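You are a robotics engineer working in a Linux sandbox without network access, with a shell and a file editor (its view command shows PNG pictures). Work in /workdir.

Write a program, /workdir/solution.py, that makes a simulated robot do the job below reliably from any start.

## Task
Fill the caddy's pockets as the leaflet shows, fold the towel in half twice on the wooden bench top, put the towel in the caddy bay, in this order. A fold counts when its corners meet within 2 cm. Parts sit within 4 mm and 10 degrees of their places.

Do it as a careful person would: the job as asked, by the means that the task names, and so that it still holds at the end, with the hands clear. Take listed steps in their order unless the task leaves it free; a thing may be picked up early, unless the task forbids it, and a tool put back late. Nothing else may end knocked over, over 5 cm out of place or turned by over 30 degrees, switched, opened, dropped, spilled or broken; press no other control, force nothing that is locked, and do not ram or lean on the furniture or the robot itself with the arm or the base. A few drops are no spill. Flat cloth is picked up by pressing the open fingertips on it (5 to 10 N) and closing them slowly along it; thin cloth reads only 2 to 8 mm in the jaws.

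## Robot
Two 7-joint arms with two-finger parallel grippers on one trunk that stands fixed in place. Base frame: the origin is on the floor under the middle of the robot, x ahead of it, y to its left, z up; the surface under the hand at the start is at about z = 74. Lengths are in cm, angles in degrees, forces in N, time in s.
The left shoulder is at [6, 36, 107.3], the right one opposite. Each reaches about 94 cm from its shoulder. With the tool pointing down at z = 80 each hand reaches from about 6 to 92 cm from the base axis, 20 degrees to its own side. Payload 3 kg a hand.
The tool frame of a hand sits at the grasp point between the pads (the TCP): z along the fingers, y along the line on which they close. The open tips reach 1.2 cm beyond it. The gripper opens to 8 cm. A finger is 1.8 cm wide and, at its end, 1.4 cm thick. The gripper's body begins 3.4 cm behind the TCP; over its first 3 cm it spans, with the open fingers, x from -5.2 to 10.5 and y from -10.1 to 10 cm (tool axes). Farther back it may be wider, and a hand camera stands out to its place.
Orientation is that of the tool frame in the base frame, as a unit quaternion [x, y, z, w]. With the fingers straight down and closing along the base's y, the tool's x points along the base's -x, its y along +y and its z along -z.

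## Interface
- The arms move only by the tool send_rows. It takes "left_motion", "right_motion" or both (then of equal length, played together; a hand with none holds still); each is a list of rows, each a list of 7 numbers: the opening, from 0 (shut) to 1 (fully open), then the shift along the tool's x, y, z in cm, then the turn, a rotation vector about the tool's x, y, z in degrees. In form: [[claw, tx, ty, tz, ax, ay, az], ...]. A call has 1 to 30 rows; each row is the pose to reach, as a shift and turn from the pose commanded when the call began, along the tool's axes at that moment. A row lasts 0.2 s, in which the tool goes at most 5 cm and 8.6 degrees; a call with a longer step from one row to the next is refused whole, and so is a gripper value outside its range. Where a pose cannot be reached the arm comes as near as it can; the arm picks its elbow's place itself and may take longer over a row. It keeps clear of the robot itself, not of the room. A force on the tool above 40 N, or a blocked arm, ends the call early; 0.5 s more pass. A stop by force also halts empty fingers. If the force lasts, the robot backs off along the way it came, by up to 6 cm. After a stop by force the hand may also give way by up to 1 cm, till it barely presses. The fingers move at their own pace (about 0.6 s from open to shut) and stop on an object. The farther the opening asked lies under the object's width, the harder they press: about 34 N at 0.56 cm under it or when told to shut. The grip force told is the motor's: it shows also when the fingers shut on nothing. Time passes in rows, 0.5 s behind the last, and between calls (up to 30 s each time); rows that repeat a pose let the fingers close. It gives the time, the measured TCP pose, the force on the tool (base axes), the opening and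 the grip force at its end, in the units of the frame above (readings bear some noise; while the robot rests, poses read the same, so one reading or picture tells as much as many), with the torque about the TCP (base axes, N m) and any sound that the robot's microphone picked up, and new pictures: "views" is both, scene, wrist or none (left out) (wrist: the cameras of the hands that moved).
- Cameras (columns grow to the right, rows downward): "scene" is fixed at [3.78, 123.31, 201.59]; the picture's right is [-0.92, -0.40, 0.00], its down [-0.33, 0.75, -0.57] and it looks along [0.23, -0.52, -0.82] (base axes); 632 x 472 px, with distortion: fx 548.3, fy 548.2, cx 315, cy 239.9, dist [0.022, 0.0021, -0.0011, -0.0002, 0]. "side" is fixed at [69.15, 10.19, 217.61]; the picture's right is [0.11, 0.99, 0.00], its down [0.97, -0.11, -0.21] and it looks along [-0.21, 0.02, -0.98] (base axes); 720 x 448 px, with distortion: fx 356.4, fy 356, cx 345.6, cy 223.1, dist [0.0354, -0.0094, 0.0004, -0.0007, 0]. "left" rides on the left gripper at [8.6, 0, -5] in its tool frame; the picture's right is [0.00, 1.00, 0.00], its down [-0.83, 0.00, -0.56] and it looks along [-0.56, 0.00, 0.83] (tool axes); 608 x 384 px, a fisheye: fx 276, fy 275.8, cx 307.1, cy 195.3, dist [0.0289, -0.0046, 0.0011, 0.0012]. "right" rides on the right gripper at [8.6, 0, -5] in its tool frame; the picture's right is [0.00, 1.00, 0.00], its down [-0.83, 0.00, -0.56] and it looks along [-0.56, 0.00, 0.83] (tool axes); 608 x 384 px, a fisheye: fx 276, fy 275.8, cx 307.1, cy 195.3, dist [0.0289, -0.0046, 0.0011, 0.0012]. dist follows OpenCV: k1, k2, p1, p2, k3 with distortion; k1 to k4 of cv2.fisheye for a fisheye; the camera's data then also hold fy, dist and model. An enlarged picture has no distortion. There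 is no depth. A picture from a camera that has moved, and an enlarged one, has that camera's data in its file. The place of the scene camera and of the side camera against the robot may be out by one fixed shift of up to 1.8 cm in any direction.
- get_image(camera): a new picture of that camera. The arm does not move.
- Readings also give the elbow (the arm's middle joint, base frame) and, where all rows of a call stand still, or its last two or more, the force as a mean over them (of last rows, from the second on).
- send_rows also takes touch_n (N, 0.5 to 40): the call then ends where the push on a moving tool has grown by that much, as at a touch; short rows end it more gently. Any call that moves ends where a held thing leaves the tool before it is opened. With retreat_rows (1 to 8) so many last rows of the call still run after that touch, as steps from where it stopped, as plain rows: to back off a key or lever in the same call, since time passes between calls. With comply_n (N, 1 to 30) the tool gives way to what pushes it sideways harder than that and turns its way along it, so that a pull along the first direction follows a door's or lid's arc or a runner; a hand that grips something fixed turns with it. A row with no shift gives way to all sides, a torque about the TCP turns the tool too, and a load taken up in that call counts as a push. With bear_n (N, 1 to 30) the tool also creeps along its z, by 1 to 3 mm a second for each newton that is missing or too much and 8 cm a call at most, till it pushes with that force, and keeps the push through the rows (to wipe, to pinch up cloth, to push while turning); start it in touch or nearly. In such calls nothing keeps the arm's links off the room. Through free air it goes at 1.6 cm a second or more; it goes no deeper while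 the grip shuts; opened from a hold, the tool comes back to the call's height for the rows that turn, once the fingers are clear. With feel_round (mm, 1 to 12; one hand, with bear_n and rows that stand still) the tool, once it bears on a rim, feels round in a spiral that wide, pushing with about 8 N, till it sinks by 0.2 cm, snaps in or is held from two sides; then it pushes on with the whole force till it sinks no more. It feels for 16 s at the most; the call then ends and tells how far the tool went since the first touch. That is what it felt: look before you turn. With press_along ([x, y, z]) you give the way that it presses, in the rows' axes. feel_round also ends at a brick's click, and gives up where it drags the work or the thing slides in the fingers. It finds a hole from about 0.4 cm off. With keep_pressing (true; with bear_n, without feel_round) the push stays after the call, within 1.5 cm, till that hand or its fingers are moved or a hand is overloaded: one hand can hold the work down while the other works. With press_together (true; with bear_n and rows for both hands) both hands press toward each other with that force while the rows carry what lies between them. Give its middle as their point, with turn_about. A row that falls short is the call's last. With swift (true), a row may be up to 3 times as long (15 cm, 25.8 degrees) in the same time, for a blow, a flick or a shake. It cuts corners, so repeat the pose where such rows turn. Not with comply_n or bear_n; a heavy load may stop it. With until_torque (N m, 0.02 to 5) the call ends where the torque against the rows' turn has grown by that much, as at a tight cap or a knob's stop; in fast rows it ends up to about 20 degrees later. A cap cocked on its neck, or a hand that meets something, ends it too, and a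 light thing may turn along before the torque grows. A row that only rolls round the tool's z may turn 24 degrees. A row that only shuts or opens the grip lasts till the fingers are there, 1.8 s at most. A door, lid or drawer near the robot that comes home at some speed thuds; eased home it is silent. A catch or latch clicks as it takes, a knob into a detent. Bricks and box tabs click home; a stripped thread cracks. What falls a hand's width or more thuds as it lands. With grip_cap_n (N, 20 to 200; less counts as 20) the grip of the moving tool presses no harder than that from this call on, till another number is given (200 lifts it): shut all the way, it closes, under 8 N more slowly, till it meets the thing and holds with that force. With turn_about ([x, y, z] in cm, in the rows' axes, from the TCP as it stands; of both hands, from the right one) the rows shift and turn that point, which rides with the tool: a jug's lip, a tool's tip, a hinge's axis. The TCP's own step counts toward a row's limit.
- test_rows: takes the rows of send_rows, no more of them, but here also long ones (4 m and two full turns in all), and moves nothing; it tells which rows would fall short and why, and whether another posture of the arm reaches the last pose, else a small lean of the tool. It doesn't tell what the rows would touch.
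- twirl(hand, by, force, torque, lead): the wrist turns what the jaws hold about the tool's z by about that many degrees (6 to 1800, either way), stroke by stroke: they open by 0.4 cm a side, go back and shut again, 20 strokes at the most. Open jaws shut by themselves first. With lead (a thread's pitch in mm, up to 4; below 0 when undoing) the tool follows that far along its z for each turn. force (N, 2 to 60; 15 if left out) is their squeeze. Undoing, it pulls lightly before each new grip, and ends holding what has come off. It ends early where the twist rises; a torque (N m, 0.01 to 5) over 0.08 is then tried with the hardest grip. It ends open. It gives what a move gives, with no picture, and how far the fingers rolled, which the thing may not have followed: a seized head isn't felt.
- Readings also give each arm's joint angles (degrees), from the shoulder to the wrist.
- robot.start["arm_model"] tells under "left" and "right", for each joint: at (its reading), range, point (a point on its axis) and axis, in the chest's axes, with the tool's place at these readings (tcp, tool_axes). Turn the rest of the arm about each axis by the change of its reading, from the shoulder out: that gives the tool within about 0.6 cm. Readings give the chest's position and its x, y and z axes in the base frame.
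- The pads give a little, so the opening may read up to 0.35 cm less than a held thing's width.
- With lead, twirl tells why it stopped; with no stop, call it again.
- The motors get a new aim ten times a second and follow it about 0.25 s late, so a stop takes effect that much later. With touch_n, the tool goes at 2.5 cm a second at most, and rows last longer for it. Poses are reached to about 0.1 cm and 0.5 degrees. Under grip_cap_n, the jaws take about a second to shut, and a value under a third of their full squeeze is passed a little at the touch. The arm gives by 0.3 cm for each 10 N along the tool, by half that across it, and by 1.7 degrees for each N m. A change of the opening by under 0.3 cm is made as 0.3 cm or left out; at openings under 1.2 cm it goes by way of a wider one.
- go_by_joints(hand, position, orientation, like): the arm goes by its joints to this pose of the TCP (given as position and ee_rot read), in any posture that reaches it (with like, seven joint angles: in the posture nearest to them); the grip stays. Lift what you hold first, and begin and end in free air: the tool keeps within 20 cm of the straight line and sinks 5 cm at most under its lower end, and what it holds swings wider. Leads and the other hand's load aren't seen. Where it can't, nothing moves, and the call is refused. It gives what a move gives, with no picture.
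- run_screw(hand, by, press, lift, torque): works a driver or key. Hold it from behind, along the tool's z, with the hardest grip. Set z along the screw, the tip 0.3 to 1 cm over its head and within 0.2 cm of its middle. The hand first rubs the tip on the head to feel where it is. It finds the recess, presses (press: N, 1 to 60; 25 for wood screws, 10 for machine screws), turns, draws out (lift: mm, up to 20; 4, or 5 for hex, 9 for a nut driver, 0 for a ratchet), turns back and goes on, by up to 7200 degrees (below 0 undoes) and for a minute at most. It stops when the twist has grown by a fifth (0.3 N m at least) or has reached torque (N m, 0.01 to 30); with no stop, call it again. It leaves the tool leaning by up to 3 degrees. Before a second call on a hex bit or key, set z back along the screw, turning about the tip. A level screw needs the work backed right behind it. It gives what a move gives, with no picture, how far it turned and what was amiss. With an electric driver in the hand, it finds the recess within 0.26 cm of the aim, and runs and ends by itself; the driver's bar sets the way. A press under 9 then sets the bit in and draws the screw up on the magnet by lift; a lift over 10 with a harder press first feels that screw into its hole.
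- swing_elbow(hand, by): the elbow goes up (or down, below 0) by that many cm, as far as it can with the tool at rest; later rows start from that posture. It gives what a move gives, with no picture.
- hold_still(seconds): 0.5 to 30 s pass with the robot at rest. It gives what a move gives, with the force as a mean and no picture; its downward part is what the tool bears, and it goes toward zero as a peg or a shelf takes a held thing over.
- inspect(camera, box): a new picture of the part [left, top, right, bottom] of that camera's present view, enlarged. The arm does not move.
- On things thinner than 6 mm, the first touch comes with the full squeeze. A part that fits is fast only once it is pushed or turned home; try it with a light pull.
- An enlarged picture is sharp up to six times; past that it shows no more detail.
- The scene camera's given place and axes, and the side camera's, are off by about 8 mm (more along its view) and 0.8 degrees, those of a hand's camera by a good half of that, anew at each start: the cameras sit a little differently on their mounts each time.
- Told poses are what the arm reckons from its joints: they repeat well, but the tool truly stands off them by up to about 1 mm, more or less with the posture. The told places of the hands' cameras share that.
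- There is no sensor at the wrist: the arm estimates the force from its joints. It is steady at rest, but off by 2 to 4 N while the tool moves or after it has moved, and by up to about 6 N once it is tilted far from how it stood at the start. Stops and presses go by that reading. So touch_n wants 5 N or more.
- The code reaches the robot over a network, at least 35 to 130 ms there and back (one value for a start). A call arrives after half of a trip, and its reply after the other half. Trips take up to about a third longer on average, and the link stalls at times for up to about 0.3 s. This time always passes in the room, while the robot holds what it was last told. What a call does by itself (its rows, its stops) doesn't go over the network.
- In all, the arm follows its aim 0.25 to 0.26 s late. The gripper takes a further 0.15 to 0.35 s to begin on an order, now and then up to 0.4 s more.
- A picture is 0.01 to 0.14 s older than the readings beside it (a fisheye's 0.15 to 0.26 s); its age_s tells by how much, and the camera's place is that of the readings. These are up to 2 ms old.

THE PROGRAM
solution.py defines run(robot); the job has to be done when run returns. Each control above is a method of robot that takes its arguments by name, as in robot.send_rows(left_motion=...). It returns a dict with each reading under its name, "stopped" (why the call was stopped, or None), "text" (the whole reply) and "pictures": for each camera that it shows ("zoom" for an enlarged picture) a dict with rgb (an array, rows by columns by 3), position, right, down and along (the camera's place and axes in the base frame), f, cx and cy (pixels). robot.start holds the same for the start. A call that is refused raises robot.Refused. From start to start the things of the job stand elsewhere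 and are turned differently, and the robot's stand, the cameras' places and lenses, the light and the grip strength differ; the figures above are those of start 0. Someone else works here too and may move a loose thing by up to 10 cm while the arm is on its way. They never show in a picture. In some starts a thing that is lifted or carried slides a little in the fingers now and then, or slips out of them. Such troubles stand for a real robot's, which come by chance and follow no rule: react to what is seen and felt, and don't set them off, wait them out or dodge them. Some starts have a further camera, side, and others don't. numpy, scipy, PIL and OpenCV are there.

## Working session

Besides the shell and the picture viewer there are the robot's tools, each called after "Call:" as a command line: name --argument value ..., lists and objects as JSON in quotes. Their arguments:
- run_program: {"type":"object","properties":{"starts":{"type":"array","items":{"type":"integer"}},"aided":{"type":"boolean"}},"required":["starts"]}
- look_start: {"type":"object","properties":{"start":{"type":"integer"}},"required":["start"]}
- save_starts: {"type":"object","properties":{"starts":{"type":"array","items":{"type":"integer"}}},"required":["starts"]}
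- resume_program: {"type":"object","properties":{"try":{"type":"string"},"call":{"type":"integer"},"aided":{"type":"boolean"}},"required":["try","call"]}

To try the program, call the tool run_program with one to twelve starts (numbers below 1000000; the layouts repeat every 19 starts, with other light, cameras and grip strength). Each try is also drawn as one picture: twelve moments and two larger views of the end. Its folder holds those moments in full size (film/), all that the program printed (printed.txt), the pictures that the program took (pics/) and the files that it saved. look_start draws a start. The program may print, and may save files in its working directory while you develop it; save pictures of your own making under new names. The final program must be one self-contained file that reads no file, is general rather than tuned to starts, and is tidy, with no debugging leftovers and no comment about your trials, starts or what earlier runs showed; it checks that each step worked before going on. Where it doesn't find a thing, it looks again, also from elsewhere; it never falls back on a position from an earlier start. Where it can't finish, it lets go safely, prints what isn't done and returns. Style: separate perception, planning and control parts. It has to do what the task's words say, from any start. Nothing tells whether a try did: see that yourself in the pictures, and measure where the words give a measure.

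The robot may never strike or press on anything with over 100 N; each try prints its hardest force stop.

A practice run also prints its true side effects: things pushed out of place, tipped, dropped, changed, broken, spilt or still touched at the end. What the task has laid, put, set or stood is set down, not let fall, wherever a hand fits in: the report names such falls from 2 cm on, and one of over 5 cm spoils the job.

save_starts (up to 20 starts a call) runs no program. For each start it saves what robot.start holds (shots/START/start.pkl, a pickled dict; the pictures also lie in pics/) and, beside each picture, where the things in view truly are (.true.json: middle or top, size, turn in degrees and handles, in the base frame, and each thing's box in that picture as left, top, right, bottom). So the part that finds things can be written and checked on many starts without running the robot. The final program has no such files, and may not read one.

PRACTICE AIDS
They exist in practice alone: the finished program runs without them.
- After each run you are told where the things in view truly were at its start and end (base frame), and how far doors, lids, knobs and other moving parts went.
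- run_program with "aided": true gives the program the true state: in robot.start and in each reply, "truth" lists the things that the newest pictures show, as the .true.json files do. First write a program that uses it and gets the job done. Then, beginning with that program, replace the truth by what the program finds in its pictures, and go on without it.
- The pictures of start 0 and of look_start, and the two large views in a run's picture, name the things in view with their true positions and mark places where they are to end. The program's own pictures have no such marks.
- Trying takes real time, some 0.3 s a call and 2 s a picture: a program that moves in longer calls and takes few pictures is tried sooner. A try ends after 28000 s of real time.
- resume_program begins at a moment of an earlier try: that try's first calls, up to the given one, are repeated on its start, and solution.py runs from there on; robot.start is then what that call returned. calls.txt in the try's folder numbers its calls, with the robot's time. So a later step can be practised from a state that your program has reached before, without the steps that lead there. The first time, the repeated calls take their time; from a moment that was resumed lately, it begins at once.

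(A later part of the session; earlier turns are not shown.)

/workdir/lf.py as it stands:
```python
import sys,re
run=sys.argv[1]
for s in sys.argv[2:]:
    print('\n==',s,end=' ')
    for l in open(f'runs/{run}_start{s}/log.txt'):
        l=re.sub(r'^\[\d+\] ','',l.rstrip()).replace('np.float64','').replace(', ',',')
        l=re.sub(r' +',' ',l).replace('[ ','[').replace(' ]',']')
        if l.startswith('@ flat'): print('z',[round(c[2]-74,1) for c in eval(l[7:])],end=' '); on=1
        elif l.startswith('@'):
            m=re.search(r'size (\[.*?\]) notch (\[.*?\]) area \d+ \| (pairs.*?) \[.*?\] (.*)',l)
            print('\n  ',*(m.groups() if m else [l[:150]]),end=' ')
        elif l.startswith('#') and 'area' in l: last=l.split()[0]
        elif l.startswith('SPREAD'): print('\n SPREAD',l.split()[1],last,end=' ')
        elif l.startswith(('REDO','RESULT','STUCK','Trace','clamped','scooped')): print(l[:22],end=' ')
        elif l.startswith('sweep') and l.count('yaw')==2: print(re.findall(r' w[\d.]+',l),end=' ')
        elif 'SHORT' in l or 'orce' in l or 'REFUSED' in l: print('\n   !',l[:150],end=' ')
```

```bash
cd /workdir && cat src/a_head.py
```

```text
"""Kit a pit caddy: fill its pockets as the leaflet shows, fold the towel twice, lay it in the bay.

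Lengths are in cm, angles in degrees, forces in N; poses are in the robot's base frame.
"""
import copy
import functools
import itertools
from dataclasses import dataclass, field, replace

import cv2
import numpy as np
from scipy import ndimage
from scipy.spatial import ConvexHull
from scipy.spatial.transform import Rotation
import pickle, time, os  # DEV
np.set_printoptions(precision=2, suppress=True, linewidth=200)  # DEV
cv2.setNumThreads(1)  # DEV
T0 = time.time()  # DEV
def LOG(*a):  # DEV
    with open('log.txt', 'a') as f: print(f'[{time.time() - T0:.0f}]', *a, file=f)  # DEV


# ======================================================================================
# Geometry
# ======================================================================================

X, Y, Z = np.eye(3)


def vec(*values):
    return np.array(values, float)


def unit(v):
    v = np.asarray(v, float)
    return v / (np.linalg.norm(v, axis=-1, keepdims=True) + 1e-12)


def turn(axis, degrees):
    """Rotation matrix about an axis."""
    return Rotation.from_rotvec(unit(axis) * np.radians(degrees)).as_matrix()


def rotvec(matrix):
    """Rotation vector of a matrix, in degrees."""
    return Rotation.from_matrix(matrix).as_rotvec(degrees=True)


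def heading(v):
    return float(np.degrees(np.arctan2(v[1], v[0])))


def angle_between(a, b):
    return float(np.degrees(np.arccos(np.clip(unit(a) @ unit(b), -1, 1))))


def wrap(degrees, period=360.0):
    return (degrees + period / 2) % period - period / 2


class Pose:
    """A rigid transform: rotation matrix R and position p."""

    def __init__(self, p=(0, 0, 0), R=np.eye(3)):
        self.p, self.R = np.array(p, float), np.array(R, float)

    def __matmul__(self, other):
        return Pose(self.p + self.R @ other.p, self.R @ other.R)

    def __call__(self, points):
        return np.asarray(points, float) @ self.R.T + self.p

    def __repr__(self): return f'<{self.p} yaw {heading(self.R[:, 0]):.1f} z {self.R[:, 2]}>'  # DEV
    def inv(self):
        return Pose(-self.R.T @ self.p, self.R.T)

    def shifted(self, shift):
        return Pose(self.p + shift, self.R)

    def nudged(self, step):
        """Moved by a shift and a rotation vector (radians), both along its own axes."""
        return self @ Pose(step[:3], Rotation.from_rotvec(step[3:]).as_matrix())

    def towards(self, other, share):
        spin = Rotation.from_rotvec(share * rotvec(self.R.T @ other.R), degrees=True)
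        return Pose(self.p + share * (other.p - self.p), self.R @ spin.as_matrix())

    def gap(self, other):
        """Distance and angle to another pose."""
        return np.linalg.norm(self.p - other.p), np.linalg.norm(rotvec(self.R.T @ other.R))
VERBOSE = False  # DEV
def TRUE(arms, part):  # DEV
    names = {'servo': 'spare servo', 'motor': 'spare motor', 'cell': 'purple cell'}  # DEV
    c = part.pose((part.kind.corners.min(0) + part.kind.corners.max(0)) / 2)  # DEV
    T = [t for t in getattr(arms, 'truth', None) or [] if t['name'] == names.get(part.kind.name, part.kind.name)]  # DEV
    t = min(T, key=lambda t: np.linalg.norm(c - t['centre']), default=None)  # DEV
    return f"| err {c - t['centre']} T{part.tilt:.1f}/{t['tilt']} y{wrap(heading(part.pose.R[:, 0]) - t['yaw']):.1f}" if t else ''  # DEV
SHOWN = []  # DEV
def TOWEL(arms):  # DEV
    t = [t for t in getattr(arms, 'truth', None) or [] if t['name'] == 'towel']  # DEV
    return np.array(t[0]['own_corners']) if t else None  # DEV
def SHOW(arms, view=None, o=None):  # DEV
    if view is None: view = arms.look('left')  # DEV
    C = TOWEL(arms); k = 1.0  # DEV
    im = np.clip(sample(view.rgb, view.project(BENCH_GRID)), 0, 255).astype(np.uint8)  # DEV
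    px = lambda p: (int(round((p[1] + 20) / CELL_CM)), int(round((p[0] - 24) / CELL_CM)))  # DEV
    for p in o.points if o else []: im[min(px(p)[1], 299), min(px(p)[0], 599)] = (0, 255, 255)  # DEV
    for c in o.corners if o else []: cv2.putText(im, f'{c.doubt:.1f}', px(c.tip + 2 * c.outward), 0, .35, (0, 0, 0), 1)  # DEV
    for i, c in enumerate(C if C is not None else []): cv2.putText(im, str(i + 1), px(c + (1, -.8, 0)), 0, .4, (0, 200, 0) if c[2] < 76 else (0, 0, 255), 1)  # DEV
    y0 = int((getattr(arms, 'wall', 23) + 10) / CELL_CM); im = im[:250, y0:y0 + 320].copy(); n = len(SHOWN); SHOWN.append(n)  # DEV
    cv2.putText(im, str(n), (3, 14), 0, .5, (255, 0, 255), 2); cv2.imwrite(f'o{n:02d}.png', im[..., ::-1])  # DEV
    LOG(f'#{n}', arms.reply['time_s'], None if C is None else C.tolist(), f'area {o.area:.0f} {o.corners}' if o else '')  # DEV
def MARK(arms, tag, *more):  # DEV
    if tag[0].islower(): arms.look('left')  # DEV
    C = TOWEL(arms)  # DEV
    if C is None: return LOG('@', tag, 'unseen')  # DEV
    d = lambda i, j: round(float(np.linalg.norm(C[i] - C[j])), 1)  # DEV
    LOG('@', tag, f'pairs {d(0, 1)} {d(2, 3)} max {max(d(i, j) for i in range(4) for j in range(i))}', C.tolist(), *more)  # DEV
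def REL(arms, tag):  # DEV
    C = TOWEL(arms)  # DEV
    if C is None: return LOG('@', tag, 'unseen')  # DEV
    C = C[ORDER]; d = lambda i, j: round(float(np.linalg.norm(C[i] - C[j])), 1)  # DEV
    LOG('@', tag, f'| pairs {d(0, 1)} {d(2, 3)} max {max(d(i, j) for i in range(4) for j in range(i))}', C[0, :2].round(1).tolist(), (C - C[0] * (1, 1, 0) - (0, 0, 74)).round(1).tolist())  # DEV
ORDER = [0, 1, 2, 3]  # DEV
def NAME(arms):  # DEV
    C = TOWEL(arms)  # DEV
    if C is not None: ORDER[:] = [int(np.argmax((C - C.mean(0))[:, :2] @ d)) for d in ((-1, 1), (1, 1), (1, -1), (-1, -1))]; LOG('@ flat', C[ORDER].tolist())  # DEV
def TIPSHOW(arms, view, spot):  # DEV
    im = np.clip(view.rgb, 0, 255).astype(np.uint8).copy(); C = TOWEL(arms); n = len(SHOWN); SHOWN.append(n)  # DEV
    for s in spot: cv2.circle(im, tuple(int(v) for v in view.project(s)), 5, (0, 255, 255), 2)  # DEV
    for i, c in enumerate(C if C is not None else []): cv2.putText(im, str(i + 1), tuple(int(v) for v in view.project(c) + (-4, 4)), 0, .5, (0, 200, 0), 2)  # DEV
    cv2.imwrite(f'o{n:02d}.png', im[:, 104:504, ::-1]); LOG(f'#{n}', arms.reply['time_s'], spot, None if C is None else C.tolist())  # DEV
```

```bash
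cd /workdir && python lf.py 100 57 59 62 64 65 66 67 69 70 72 73 74; ls runs/100_start62
```

```text
== 57 
 SPREAD 179.5 #11 z [0.1, 0.1, 0.3, 0.1] [' w0.38', ' w0.35'] 
   [38.94 13.65] [0.86 0.1 0.48 0.72] pairs 3.0 1.2 max 40.1 [[0.0,0.0,0.1],[-2.9,-0.6,0.1],[-1.5,-40.1,0.1],[-1.9,-39.0,0.2]] clamped 0.35 
   [19.87 14.07] [0.37 1.08 1.36 1.3] pairs 1.2 3.6 max 3.6 [[0.0,0.0,0.4],[-0.8,0.7,0.9],[-0.8,-1.8,0.6],[1.4,1.1,0.7]] REDO 
   !  SHORT [[49.24,40.05]] [<[40.44 31.23 79.] yaw -90.0 z [-0. 0. -1.]>] ight_joint angles: [-82.6,-12.4,133.5,89.5,23.6,48.5,-27.8] | right_elbow: [10.3 
   !  SHORT [[9.42,14.57]] [<[41.6 24.99 136.55] yaw -107.3 z [0.19 0.32 -0.93]>] ip_force: 0.2 | right_joint angles: [-82.6,-12.4,133.5,89.4,23.6,48.6,-27 STUCK time cap 
== 59 
 SPREAD 176.2 #14 z [0.1, 1.2, 0.2, 1.2] [' w0.53', ' w0.53'] 
   [39.66 13.58] [0.51 0.43 1.33 0.41] pairs 2.1 2.0 max 39.9 [[0.0,0.0,0.1],[-1.4,-1.5,0.1],[-0.2,-39.9,0.1],[-0.2,-38.4,1.4]] clamped 0.42 
   [20.27 13.72] [0.69 0.82 0.72 0.96] pairs 0.9 2.4 max 2.4 [[0.0,0.0,0.1],[0.2,-0.1,1.0],[-1.0,-1.0,0.8],[1.1,-0.8,1.9]] 
   [20.1 13.71] [0.75 0.83 0.66 1.02] pairs 0.7 2.4 max 2.4 [[0.0,0.0,0.1],[0.1,0.0,0.8],[-1.0,-1.0,0.5],[1.0,-0.7,1.7]] 
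   [19.91 14.12] [0.57 0.64 0.75 1.05] pairs 1.4 2.7 max 2.7 [[0.0,0.0,-1.0],[-0.3,0.0,0.4],[-1.3,-0.9,-0.4],[0.5,-0.6,1.6]] scooped 0.53 [-10.8,29 
   [19.44 13.66] [0.4 0.38 0.57 0.65] pairs 0.9 2.3 max 2.4 [[0.0,0.0,0.7],[-0.3,0.0,1.6],[0.7,0.8,1.4],[-1.3,0.8,2.6]] RESULT True 361.0 
== 62 
 SPREAD 202.1 #15 z [0.1, 0.1, 0.6, 0.1] [' w0.24', ' w0.24'] 
   [39.33 13.73] [1.26 0.86 0.84 0.13] pairs 1.1 1.2 max 39.6 [[0.0,0.0,0.3],[0.5,1.0,0.3],[0.3,-38.4,0.1],[1.5,-38.6,0.3]] clamped 0.4 
   [22.16 14.8] [0.56 2.45 1.8 2.51] pairs 7.7 2.6 max 12.3 [[0.0,0.0,1.0],[-7.4,2.0,0.1],[-12.0,2.6,0.1],[-9.6,3.5,0.2]] REDO STUCK time cap 
== 64 
   !  187.5 stopped in row 6 (left hand): the force on the tool passed its limit at 40 N (the readings are from after the l [45.57 47.68 75.29] F[-0.3 0. 3 
 SPREAD 221.0 #23 z [0.4, 2.3, 0.2, 0.2] [' w0.26', ' w0.26'] 
   [39.5 13.79] [0.69 0.1 0.59 0.25] pairs 0.5 2.6 max 39.0 [[0.0,0.0,0.8],[0.3,-0.4,0.6],[-1.0,-38.9,0.1],[1.6,-39.0,0.3]] clamped 0.4 
   [19.98 13.87] [0.14 0.55 0.7 0.64] pairs 0.2 1.7 max 1.7 [[0.0,0.0,0.1],[-0.2,-0.1,0.2],[-0.9,0.6,0.3],[-0.6,-1.0,0.7]] 
   [19.99 13.94] [0.09 0.49 0.75 0.75] pairs 0.2 1.7 max 1.7 [[0.0,0.0,0.1],[-0.2,-0.1,0.2],[-0.9,0.6,0.2],[-0.6,-1.0,0.7]] 
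   [20.35 14.31] [0.75 0.34 0.71 0.79] pairs 0.3 1.8 max 1.8 [[0.0,0.0,-1.2],[-0.2,-0.2,-1.1],[-1.0,0.6,-1.0],[-1.1,-1.0,-0.1]] scooped 0.49 [-2.6,33. 
   [19.6 13.8] [0.46 0.31 0.52 0.62] pairs 0.9 1.6 max 1.7 [[0.0,0.0,0.7],[0.7,0.5,0.7],[1.0,-0.3,0.8],[0.9,1.2,1.4]] RESULT True 395.9 
== 65 
 SPREAD 214.6 #16 z [0.1, 0.1, 2.1, 0.5] [' w0.48', ' w0.51'] 
   [39.36 13.56] [0.58 0.15 0.71 0.16] pairs 1.6 1.2 max 39.9 [[0.0,0.0,0.9],[0.4,-1.5,1.0],[0.1,-39.9,0.1],[-0.3,-39.0,0.8]] clamped 0.48 
   [19.72 13.38] [0.29 0.36 0.48 0.44] pairs 0.9 1.0 max 1.5 [[0.0,0.0,0.1],[0.1,-0.9,0.3],[-0.8,-0.1,0.6],[-0.2,0.0,1.4]] 
   [19.67 13.4] [0.29 0.39 0.45 0.56] pairs 0.9 0.9 max 1.3 [[0.0,0.0,0.1],[0.0,-0.9,0.3],[-0.8,-0.1,0.4],[-0.3,0.0,1.2]] 
   [19.6 13.56] [0.27 0.61 0.56 0.61] pairs 1.0 1.1 max 1.7 [[0.0,0.0,-1.1],[0.0,-1.0,-0.9],[-1.1,-0.1,-0.7],[-0.7,0.0,0.3]] scooped 0.63 [-20.0,18 
   [19.81 13.63] [0.36 0.19 0.62 0.54] pairs 1.4 0.9 max 1.5 [[0.0,0.0,0.9],[0.3,1.4,0.8],[1.1,0.6,1.4],[0.4,0.5,2.0]] RESULT True 409.1 
== 66 
 SPREAD 215.8 #16 z [0.1, 0.1, 3.9, 0.4] [' w0.46', ' w0.38'] 
   [39. 13.96] [1.04 0.21 0.82 0.14] pairs 1.0 1.0 max 39.6 [[0.0,0.0,0.8],[0.8,-0.4,0.4],[0.6,-39.6,0.1],[-0.2,-39.1,0.3]] clamped 0.46 
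   [19.52 14.79] [1.16 0.45 1.42 0.49] pairs 0.9 2.2 max 2.6 [[0.0,0.0,0.1],[0.2,-0.9,0.3],[-0.2,-0.3,0.6],[0.9,1.6,0.2]] REDO 
   !  SHORT [[1.12,0.41]] [<[34.11 40.47 89.45] yaw -99.0 z [0.03 0.08 -1.]>] p_force: 0.1 | right_joint angles: [-101.9,-60.3,163.4,52.9,16.0,63.8,-17.6]  STUCK time cap 
== 67 
 SPREAD 181.7 #11 z [0.1, 0.1, 0.4, 0.1] [' w0.31', ' w0.45'] 
   [39.95 14.58] [1.81 0.62 1.35 0.37] pairs 2.2 3.6 max 40.6 [[0.0,0.0,0.3],[-0.2,2.2,0.1],[-2.1,-36.6,0.1],[1.0,-38.4,0.1]] REDO 
 SPREAD 397.5 #28 z [0.1, 0.9, 1.9, 0.1] [' w0.31', ' w0.34'] 
   [39.35 13.6] [0.61 0.55 0.79 0.26] pairs 0.9 1.0 max 39.4 [[0.0,0.0,0.4],[-0.2,0.8,0.1],[-0.2,-38.6,0.1],[0.8,-38.6,0.3]] clamped 0.42 
   [19.86 13.6] [0.36 0.26 0.63 0.59] pairs 0.3 0.5 max 0.9 [[0.0,0.0,0.1],[-0.2,0.0,0.3],[-0.8,0.1,0.5],[-0.3,0.0,0.6]] 
   [19.69 13.54] [0.28 0.33 0.68 0.59] pairs 0.3 0.5 max 0.9 [[0.0,0.0,0.1],[-0.2,0.0,0.3],[-0.8,0.1,0.5],[-0.3,0.0,0.6]] 
   [19.92 14.01] [0.46 1.36 0.54 0.72] pairs 0.2 0.6 max 0.8 [[0.0,0.0,-0.8],[-0.2,0.1,-0.7],[-0.8,0.2,-0.7],[-0.3,0.2,-0.4]] scooped 0.48 [6.4,41.8 
   [19.7 13.78] [0.41 0.3 0.21 0.49] pairs 0.6 0.4 max 1.0 [[0.0,0.0,1.0],[0.5,0.4,1.1],[0.9,0.5,1.2],[0.5,0.5,1.3]] RESULT True 583.0 
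== 69 
 SPREAD 151.0 #9 z [0.1, 1.0, 0.1, 0.1] [' w0.25', ' w0.25'] 
   [39.41 13.91] [0.69 0.09 0.65 0.14] pairs 0.3 0.6 max 39.6 [[0.0,0.0,0.1],[0.3,0.1,0.1],[0.2,-39.5,0.1],[-0.2,-39.0,0.2]] clamped 0.47 
   [19.82 13.72] [0.34 0.08 0.59 0.47] pairs 0.7 0.7 max 1.1 [[0.0,0.0,0.5],[-0.3,-0.6,0.5],[-0.6,-0.1,0.8],[-0.1,0.4,0.8]] 
   [19.77 13.82] [0.47 0.23 0.64 0.64] pairs 0.7 0.7 max 1.1 [[0.0,0.0,0.5],[-0.3,-0.6,0.5],[-0.6,-0.1,0.8],[-0.1,0.4,0.8]] 
   [19.51 13.91] [0.45 0.15 0.42 0.49] pairs 0.5 0.8 max 1.0 [[0.0,0.0,-0.5],[-0.2,-0.4,-0.6],[-0.6,0.1,-0.5],[-0.1,0.5,-0.1]] scooped 0.46 [-8.1,30. 
   [19.6 13.6] [0.37 0.22 0.52 0.49] pairs 0.9 0.7 max 1.0 [[0.0,0.0,1.5],[0.4,0.8,1.2],[0.7,0.3,1.6],[0.1,0.0,1.7]] RESULT True 328.7 
== 70 
   !  56.9 stopped in row 8 (left hand): the force on the tool passed its limit at 40 N (the readings are from after the l [41.02 34.9 75.37] F[-1.1 0.2 2. STUCK time cap 
== 72 
   !  54.1 stopped in row 9 (left hand): the force on the tool passed its limit at 40 N (the readings are from after the l [45.77 36.6 75.41] F[0.1 -0.5 3. 
 SPREAD 182.1 #11 z [0.1, 0.4, 0.1, 0.1] [' w0.3', ' w0.3'] 
   [38.99 13.99] [0.79 0.2 0.79 0.31] pairs 0.2 0.4 max 39.7 [[0.0,0.0,0.2],[0.1,0.2,0.1],[0.0,-39.5,0.1],[-0.1,-39.2,0.3]] clamped 0.68 
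   [19.73 13.86] [0.75 0.62 0.74 0.62] pairs 0.4 1.4 max 1.7 [[0.0,0.0,0.8],[-0.2,-0.3,0.7],[-1.2,-1.2,0.6],[0.0,-0.5,1.0]] 
   [19.83 13.7] [0.78 0.62 0.6 0.59] pairs 0.4 1.4 max 1.7 [[0.0,0.0,0.6],[-0.1,-0.4,0.6],[-1.1,-1.3,0.5],[0.1,-0.6,0.9]] 
   [19.8 14.01] [0.72 0.22 0.52 0.75] pairs 0.2 1.5 max 1.6 [[0.0,0.0,-0.6],[-0.1,-0.2,-0.6],[-1.2,-1.0,-0.4],[0.0,-0.3,0.2]] scooped 0.49 [-5.6,30. 
   [19.79 13.83] [0.46 0.4 0.65 1.07] pairs 5.7 1.1 max 5.7 [[0.0,0.0,0.7],[3.6,-4.4,0.7],[4.5,-3.4,1.0],[3.6,-3.8,1.4]] RESULT True 358.3 
== 73 
 SPREAD 155.9 #9 z [1.1, 0.9, 0.1, 0.2] [' w0.27', ' w0.39'] 
   [39.34 13.52] [0.29 0.07 0.96 0.22] pairs 1.1 1.1 max 39.3 [[0.0,0.0,1.1],[-0.4,0.1,0.1],[-0.1,-39.2,0.1],[-0.8,-38.4,0.4]] clamped 0.43 
   [19.82 13.79] [0.37 0.24 0.83 0.58] pairs 0.7 0.6 max 1.2 [[0.0,0.0,0.1],[0.1,-0.4,0.7],[-0.5,-0.1,1.1],[-0.1,0.4,1.2]] 
   [19.69 13.8] [0.29 0.14 0.79 0.61] pairs 0.6 0.7 max 1.2 [[0.0,0.0,0.1],[0.1,-0.4,0.6],[-0.5,-0.1,1.0],[-0.1,0.4,1.2]] 
   [19.62 14.04] [0.33 0.43 0.57 0.74] pairs 1.3 0.8 max 1.9 [[0.0,0.0,-1.3],[-0.7,-0.1,-0.2],[-1.3,0.2,-0.2],[-0.9,0.7,0.2]] scooped 0.51 [-9.8,29. 
   [19.61 13.92] [0.27 0.22 0.21 0.49] pairs 0.9 0.4 max 1.3 [[0.0,0.0,0.7],[0.2,0.7,1.3],[0.7,0.4,1.7],[0.4,0.1,1.8]] RESULT True 341.6 
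== 74 
 SPREAD 200.5 #12 z [0.1, 2.1, 1.7, 0.6] [' w0.42', ' w0.29'] 
   [39.39 14.11] [0.77 0.38 0.82 0.32] pairs 1.7 0.8 max 38.9 [[0.0,0.0,1.3],[1.1,-0.5,0.1],[-0.2,-38.9,0.1],[-0.5,-38.9,0.8]] clamped 0.45 
   [19.86 13.57] [0.46 0.46 0.45 0.59] pairs 2.2 1.3 max 2.2 [[0.0,0.0,0.5],[-0.6,-2.0,1.3],[-0.9,-0.6,0.8],[-0.5,0.0,1.9]] 
   [20.05 13.6] [0.62 0.58 0.51 0.63] pairs 1.9 1.3 max 1.9 [[0.0,0.0,0.4],[-1.1,-1.5,0.7],[-0.9,-0.6,0.3],[-0.7,0.0,1.4]] 
   [20. 13.91] [0.09 0.63 0.51 0.63] pairs 2.0 2.2 max 2.5 [[0.0,0.0,-0.6],[-1.1,-1.7,-0.7],[-0.7,-0.7,-1.0],[-1.0,0.0,1.1]] scooped 0.48 [-9.3,30. 
   [19.95 13.66] [0.45 0.42 0.84 0.68] pairs 2.1 1.4 max 2.1 [[0.0,0.0,1.0],[1.6,1.3,1.3],[1.5,0.8,1.2],[0.7,0.0,2.1]] RESULT True 382.7 calls.txt
film
film.png
log.txt
o00.png
o01.png
o02.png
o03.png
o04.png
o05.png
o06.png
o07.png
o08.png
o09.png
o10.png
o11.png
o12.png
o13.png
o14.png
o15.png
o16.png
o17.png
o18.png
o19.png
o20.png
o21.png
o22.png
o23.png
o24.png
o25.png
o26.png
o27.png
o28.png
o29.png
o30.png
o31.png
o32.png
o33.png
o34.png
o35.png
o36.png
o37.png
o38.png
o39.png
o40.png
o41.png
o42.png
o43.png
o44.png
o45.png
pics
printed.txt
solution.py
state.pkl
```

```bash
cd /workdir && cat mont.py; R=runs/100_start; python mont.py v/m.png 4 400 0 ${R}57/o11.png ${R}57/o12.png ${R}57/o13.png ${R}59/o14.png ${R}59/o15.png ${R}59/o16.png ${R}62/o15.png ${R}62/o16.png ${R}62/o17.png ${R}66/o16.png ${R}66/o17.png ${R}66/o18.png ${R}67/o11.png ${R}67/o12.png ${R}69/o09.png ${R}69/o10.png
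```

```text
import sys,glob
from PIL import Image, ImageDraw
def mont(files,out,n=3,w=600,rot=0,label=True):
    ims=[]
    for f in files:
        im=Image.open(f).convert('RGB') if isinstance(f,str) else Image.fromarray(f)
        if rot: im=im.rotate(rot,expand=True)
        im=im.resize((w,int(im.height*w/im.width)),Image.LANCZOS)
        if label and isinstance(f,str): ImageDraw.Draw(im).text((3,3),f.split('/')[-1][:-4],fill=(255,0,255),font_size=16)
        ims.append(im)
    h=max(i.height for i in ims); m=(len(ims)+n-1)//n
    M=Image.new('RGB',(w*min(n,len(ims)),h*m))
    for i,im in enumerate(ims): M.paste(im,((i%n)*w,(i//n)*h))
    M.save(out,quality=90)
if __name__=='__main__':
    mont(sys.argv[5:],sys.argv[1],int(sys.argv[2]),int(sys.argv[3]),int(sys.argv[4]))
```

View /workdir/v/m.png

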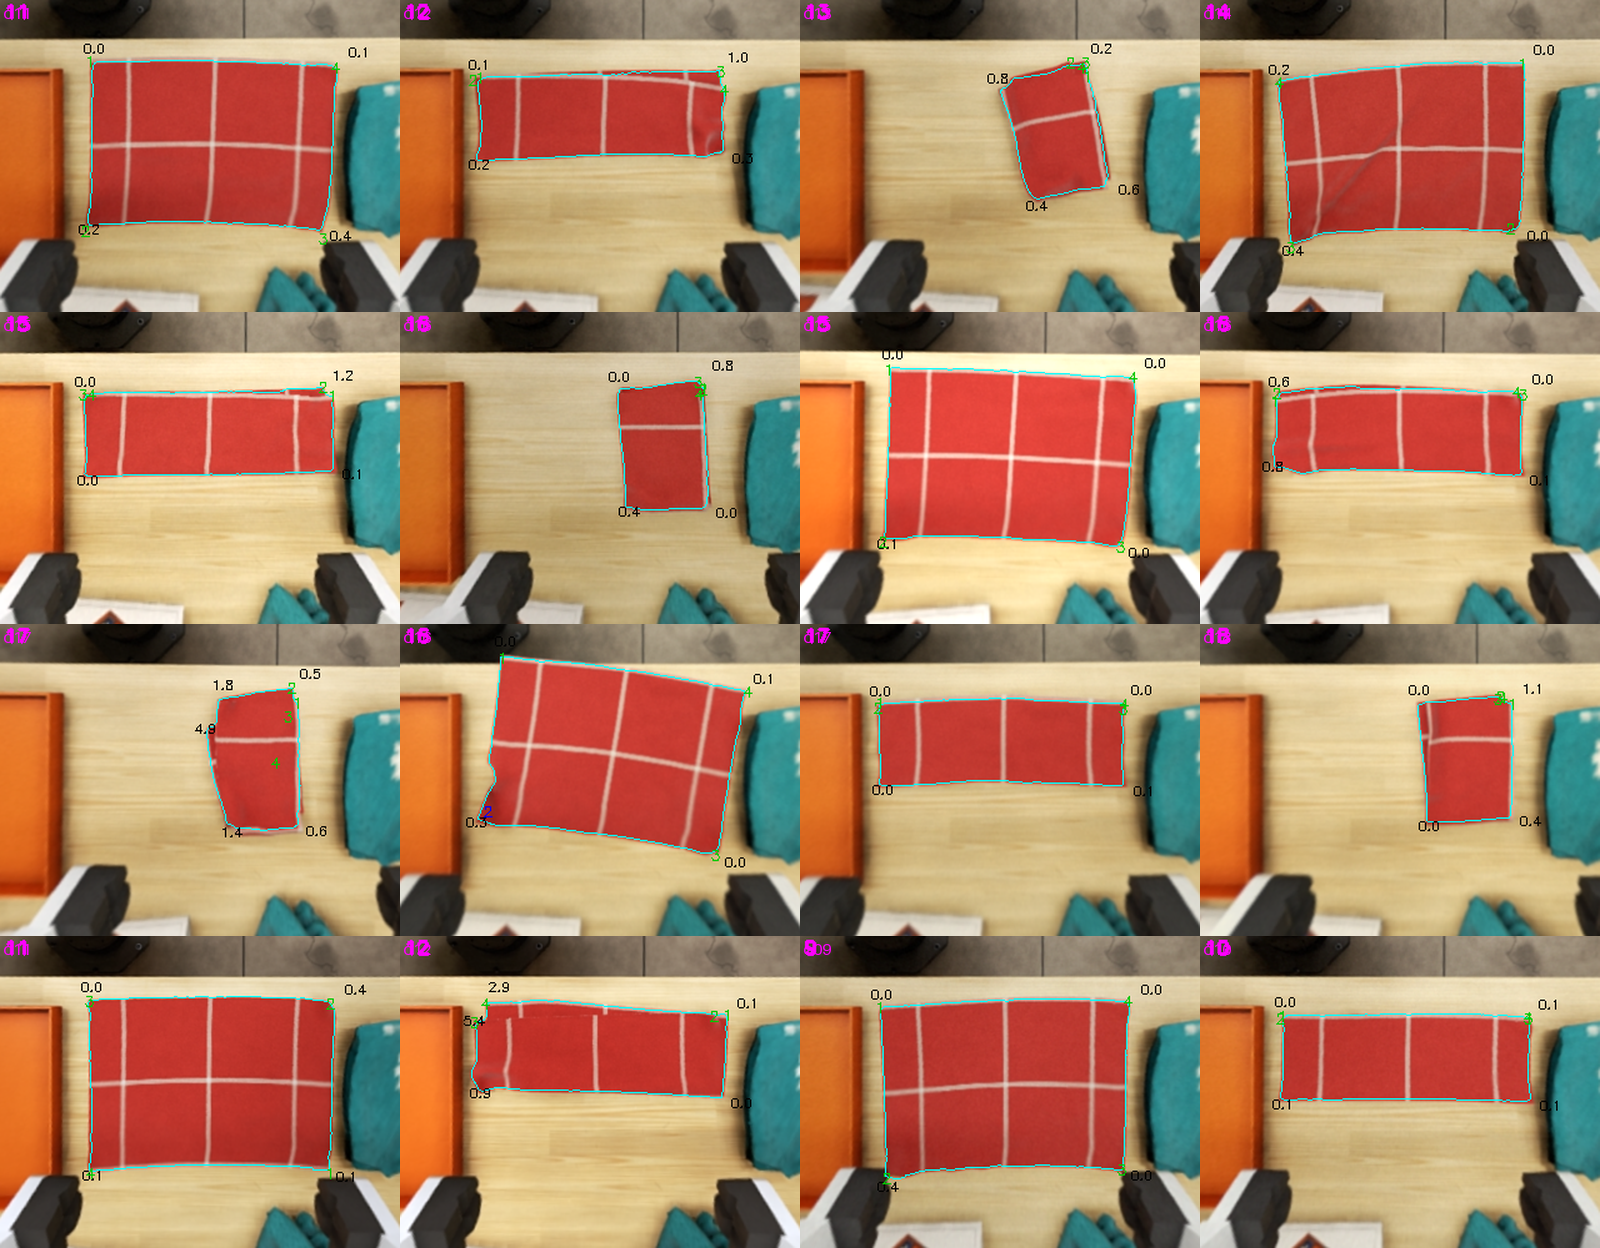

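```bash
cd /workdir && ls runs/094_start*/c_p*_0.pkl; grep -n "c_p\|def closeup" -r runs/094_start*/solution.py | head -5; cat t25.py | head -40; grep -n "class View" -A70 src/c_view.py
```

```text
runs/094_start63/c_p0_0.pkl
runs/094_start64/c_p0_0.pkl
runs/094_start69/c_p0_0.pkl
runs/094_start70/c_p0_0.pkl
runs/094_start71/c_p2_0.pkl
runs/094_start73/c_p0_0.pkl
runs/094_start73/c_p1_0.pkl
runs/094_start75/c_p0_0.pkl
runs/094_start57/solution.py:2429:def closeups(cloth, tag, target, views):
runs/094_start58/solution.py:2429:def closeups(cloth, tag, target, views):
runs/094_start63/solution.py:2429:def closeups(cloth, tag, target, views):
runs/094_start64/solution.py:2429:def closeups(cloth, tag, target, views):
runs/094_start65/solution.py:2429:def closeups(cloth, tag, target, views):
exec(open('dev.py').read())
import json
CAM=Pose((8.6,0,-5),np.array([[0,1,0],[-.829,0,-.559],[-.559,0,.829]]).T)
def view(f,m):
    j=json.load(open(f[:-4]+'.json')); j['rgb']=np.array(__import__('PIL.Image').Image.open(f).convert('RGB'))
    v=View(j,m,None,8.0); v.tool=v.told@CAM.inv(); return v
def state(run):
    p,R,leaf,bare,cl,wall,mounts=pickle.load(open(f'runs/{run}/state.pkl','rb')); return Pose(p,R),wall,Mount(*mounts['left'])
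if __name__=='__main__':
  for s in (38,39,40,41,42,43,46,47,48,49,52,53):
    caddy,wall,m=state(f'090_start{s}'); fs=sorted(glob.glob(f'runs/090_start{s}/pics/*_left.png'))
    V=[view(f,m) for f in fs]; V=[v for v in V if v.pose.p[2]>108 and v.pose.p[1]>wall+10][:8]
    print(s,caddy.p,np.round(find_bench_edge(V,wall+5,wall+45),2))
69:class View:
70-    """A hand camera's picture, with the geometry that ties it to the base frame."""
71-
72-    def __init__(self, picture, mount, tool, opening):
73-        self.raw, self.mount, self.tool, self.opening = picture['rgb'], mount, tool, opening
74-        u, _, vt = np.linalg.svd(np.array([picture['right'], picture['down'], picture['along']]).T)
75-        self.told = Pose(picture['position'], u @ vt)
76-        self.centre = vec(picture['cx'], picture['cy'])
77-        self.focal = vec(picture['f'], picture.get('fy', picture['f']))
78-        self.fisheye = picture['dist'] if picture.get('model') == 'fisheye' else None
79-        self.refresh()
80-
81-    def refresh(self):
82-        """Take over the mount's present calibration."""
83-        self.pose = self.told.nudged(self.mount.error)
84-        self.rgb = cv2.GaussianBlur((self.raw * self.mount.gain).astype(np.float32), (0, 0), 0.6)
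85-        self.maps = {}
86-
87-    def _bend(self, angle):
88-        return angle * np.polyval([*self.fisheye[::-1], 1], angle * angle)
89-
90-    def project(self, points, pose=None):
91-        pose = pose or self.pose
92-        local = (np.asarray(points, float) - pose.p) @ pose.R
93-        xy, z = local[..., :2], local[..., 2:]
94-        if self.fisheye is None:
95-            return self.centre + self.focal * xy / np.maximum(z, 1e-3)
96-        radius = np.sqrt((xy * xy).sum(-1, keepdims=True)) + 1e-9
97-        return self.centre + self.focal * xy / radius * self._bend(np.minimum(np.arctan2(radius, z), 1.5))
98-
99-    def rays(self, uv):
100-        xy = (np.asarray(uv, float) - self.centre) / self.focal
101-        if self.fisheye is None:
102-            return unit(np.concatenate([xy, np.ones_like(xy[..., :1])], -1)) @ self.pose.R.T
103-        radius = np.linalg.norm(xy, axis=-1, keepdims=True) + 1e-9
104-        angles = np.linspace(0, 1.5, 300)
105-        angle = np.interp(radius, self._bend(angles), angles)
106-        return np.concatenate([xy / radius * np.sin(angle), np.cos(angle)], -1) @ self.pose.R.T
107-
108-    def on_plane(self, uv, z):
109-        rays = self.rays(uv)
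110-        return self.pose.p + rays * (z - self.pose.p[2]) / np.minimum(rays[..., 2:], -1e-3)
111-
112-    def pixels_per_cm(self, point):
113-        return self.focal[0] / np.linalg.norm(point - self.pose.p)
114-
115-    def region(self, points):
116-        """A mask of the pixels within the convex outline of some points."""
117-        mask = np.zeros(self.raw.shape[:2], np.float32)
118-        return cv2.fillConvexPoly(mask, cv2.convexHull(self.project(points).round().astype(np.int32)), 1.0)
119-
120-    def without(self, things):
121-        """The same view with some things, each given by its corners, blanked out."""
122-        hidden = np.max([1 - self.clear] + [self.region(corners) for corners in things], axis=0)
123-        view = copy.copy(self)
124-        view.maps = {'clear': 1 - cv2.dilate(hidden, np.ones((5, 5)))}
125-        return view
126-
127-    def colour(self, name):
128-        if name not in self.maps:
129-            self.maps[name] = colour_map(self.rgb, name).astype(np.float32) * self.clear
130-        return self.maps[name]
131-
132-    @property
133-    def clear(self):
134-        """1 where the picture shows the room, 0 where it shows the hand or lies outside the lens."""
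135-        if 'clear' not in self.maps:
136-            rows, cols = self.raw.shape[:2]
137-            uv = np.stack(np.meshgrid(np.arange(1.5, cols, 4), np.arange(1.5, rows, 4)), -1)
138-            rays = self.rays(uv) @ self.tool.R
139-            eye = self.tool.inv()(self.pose.p)
```

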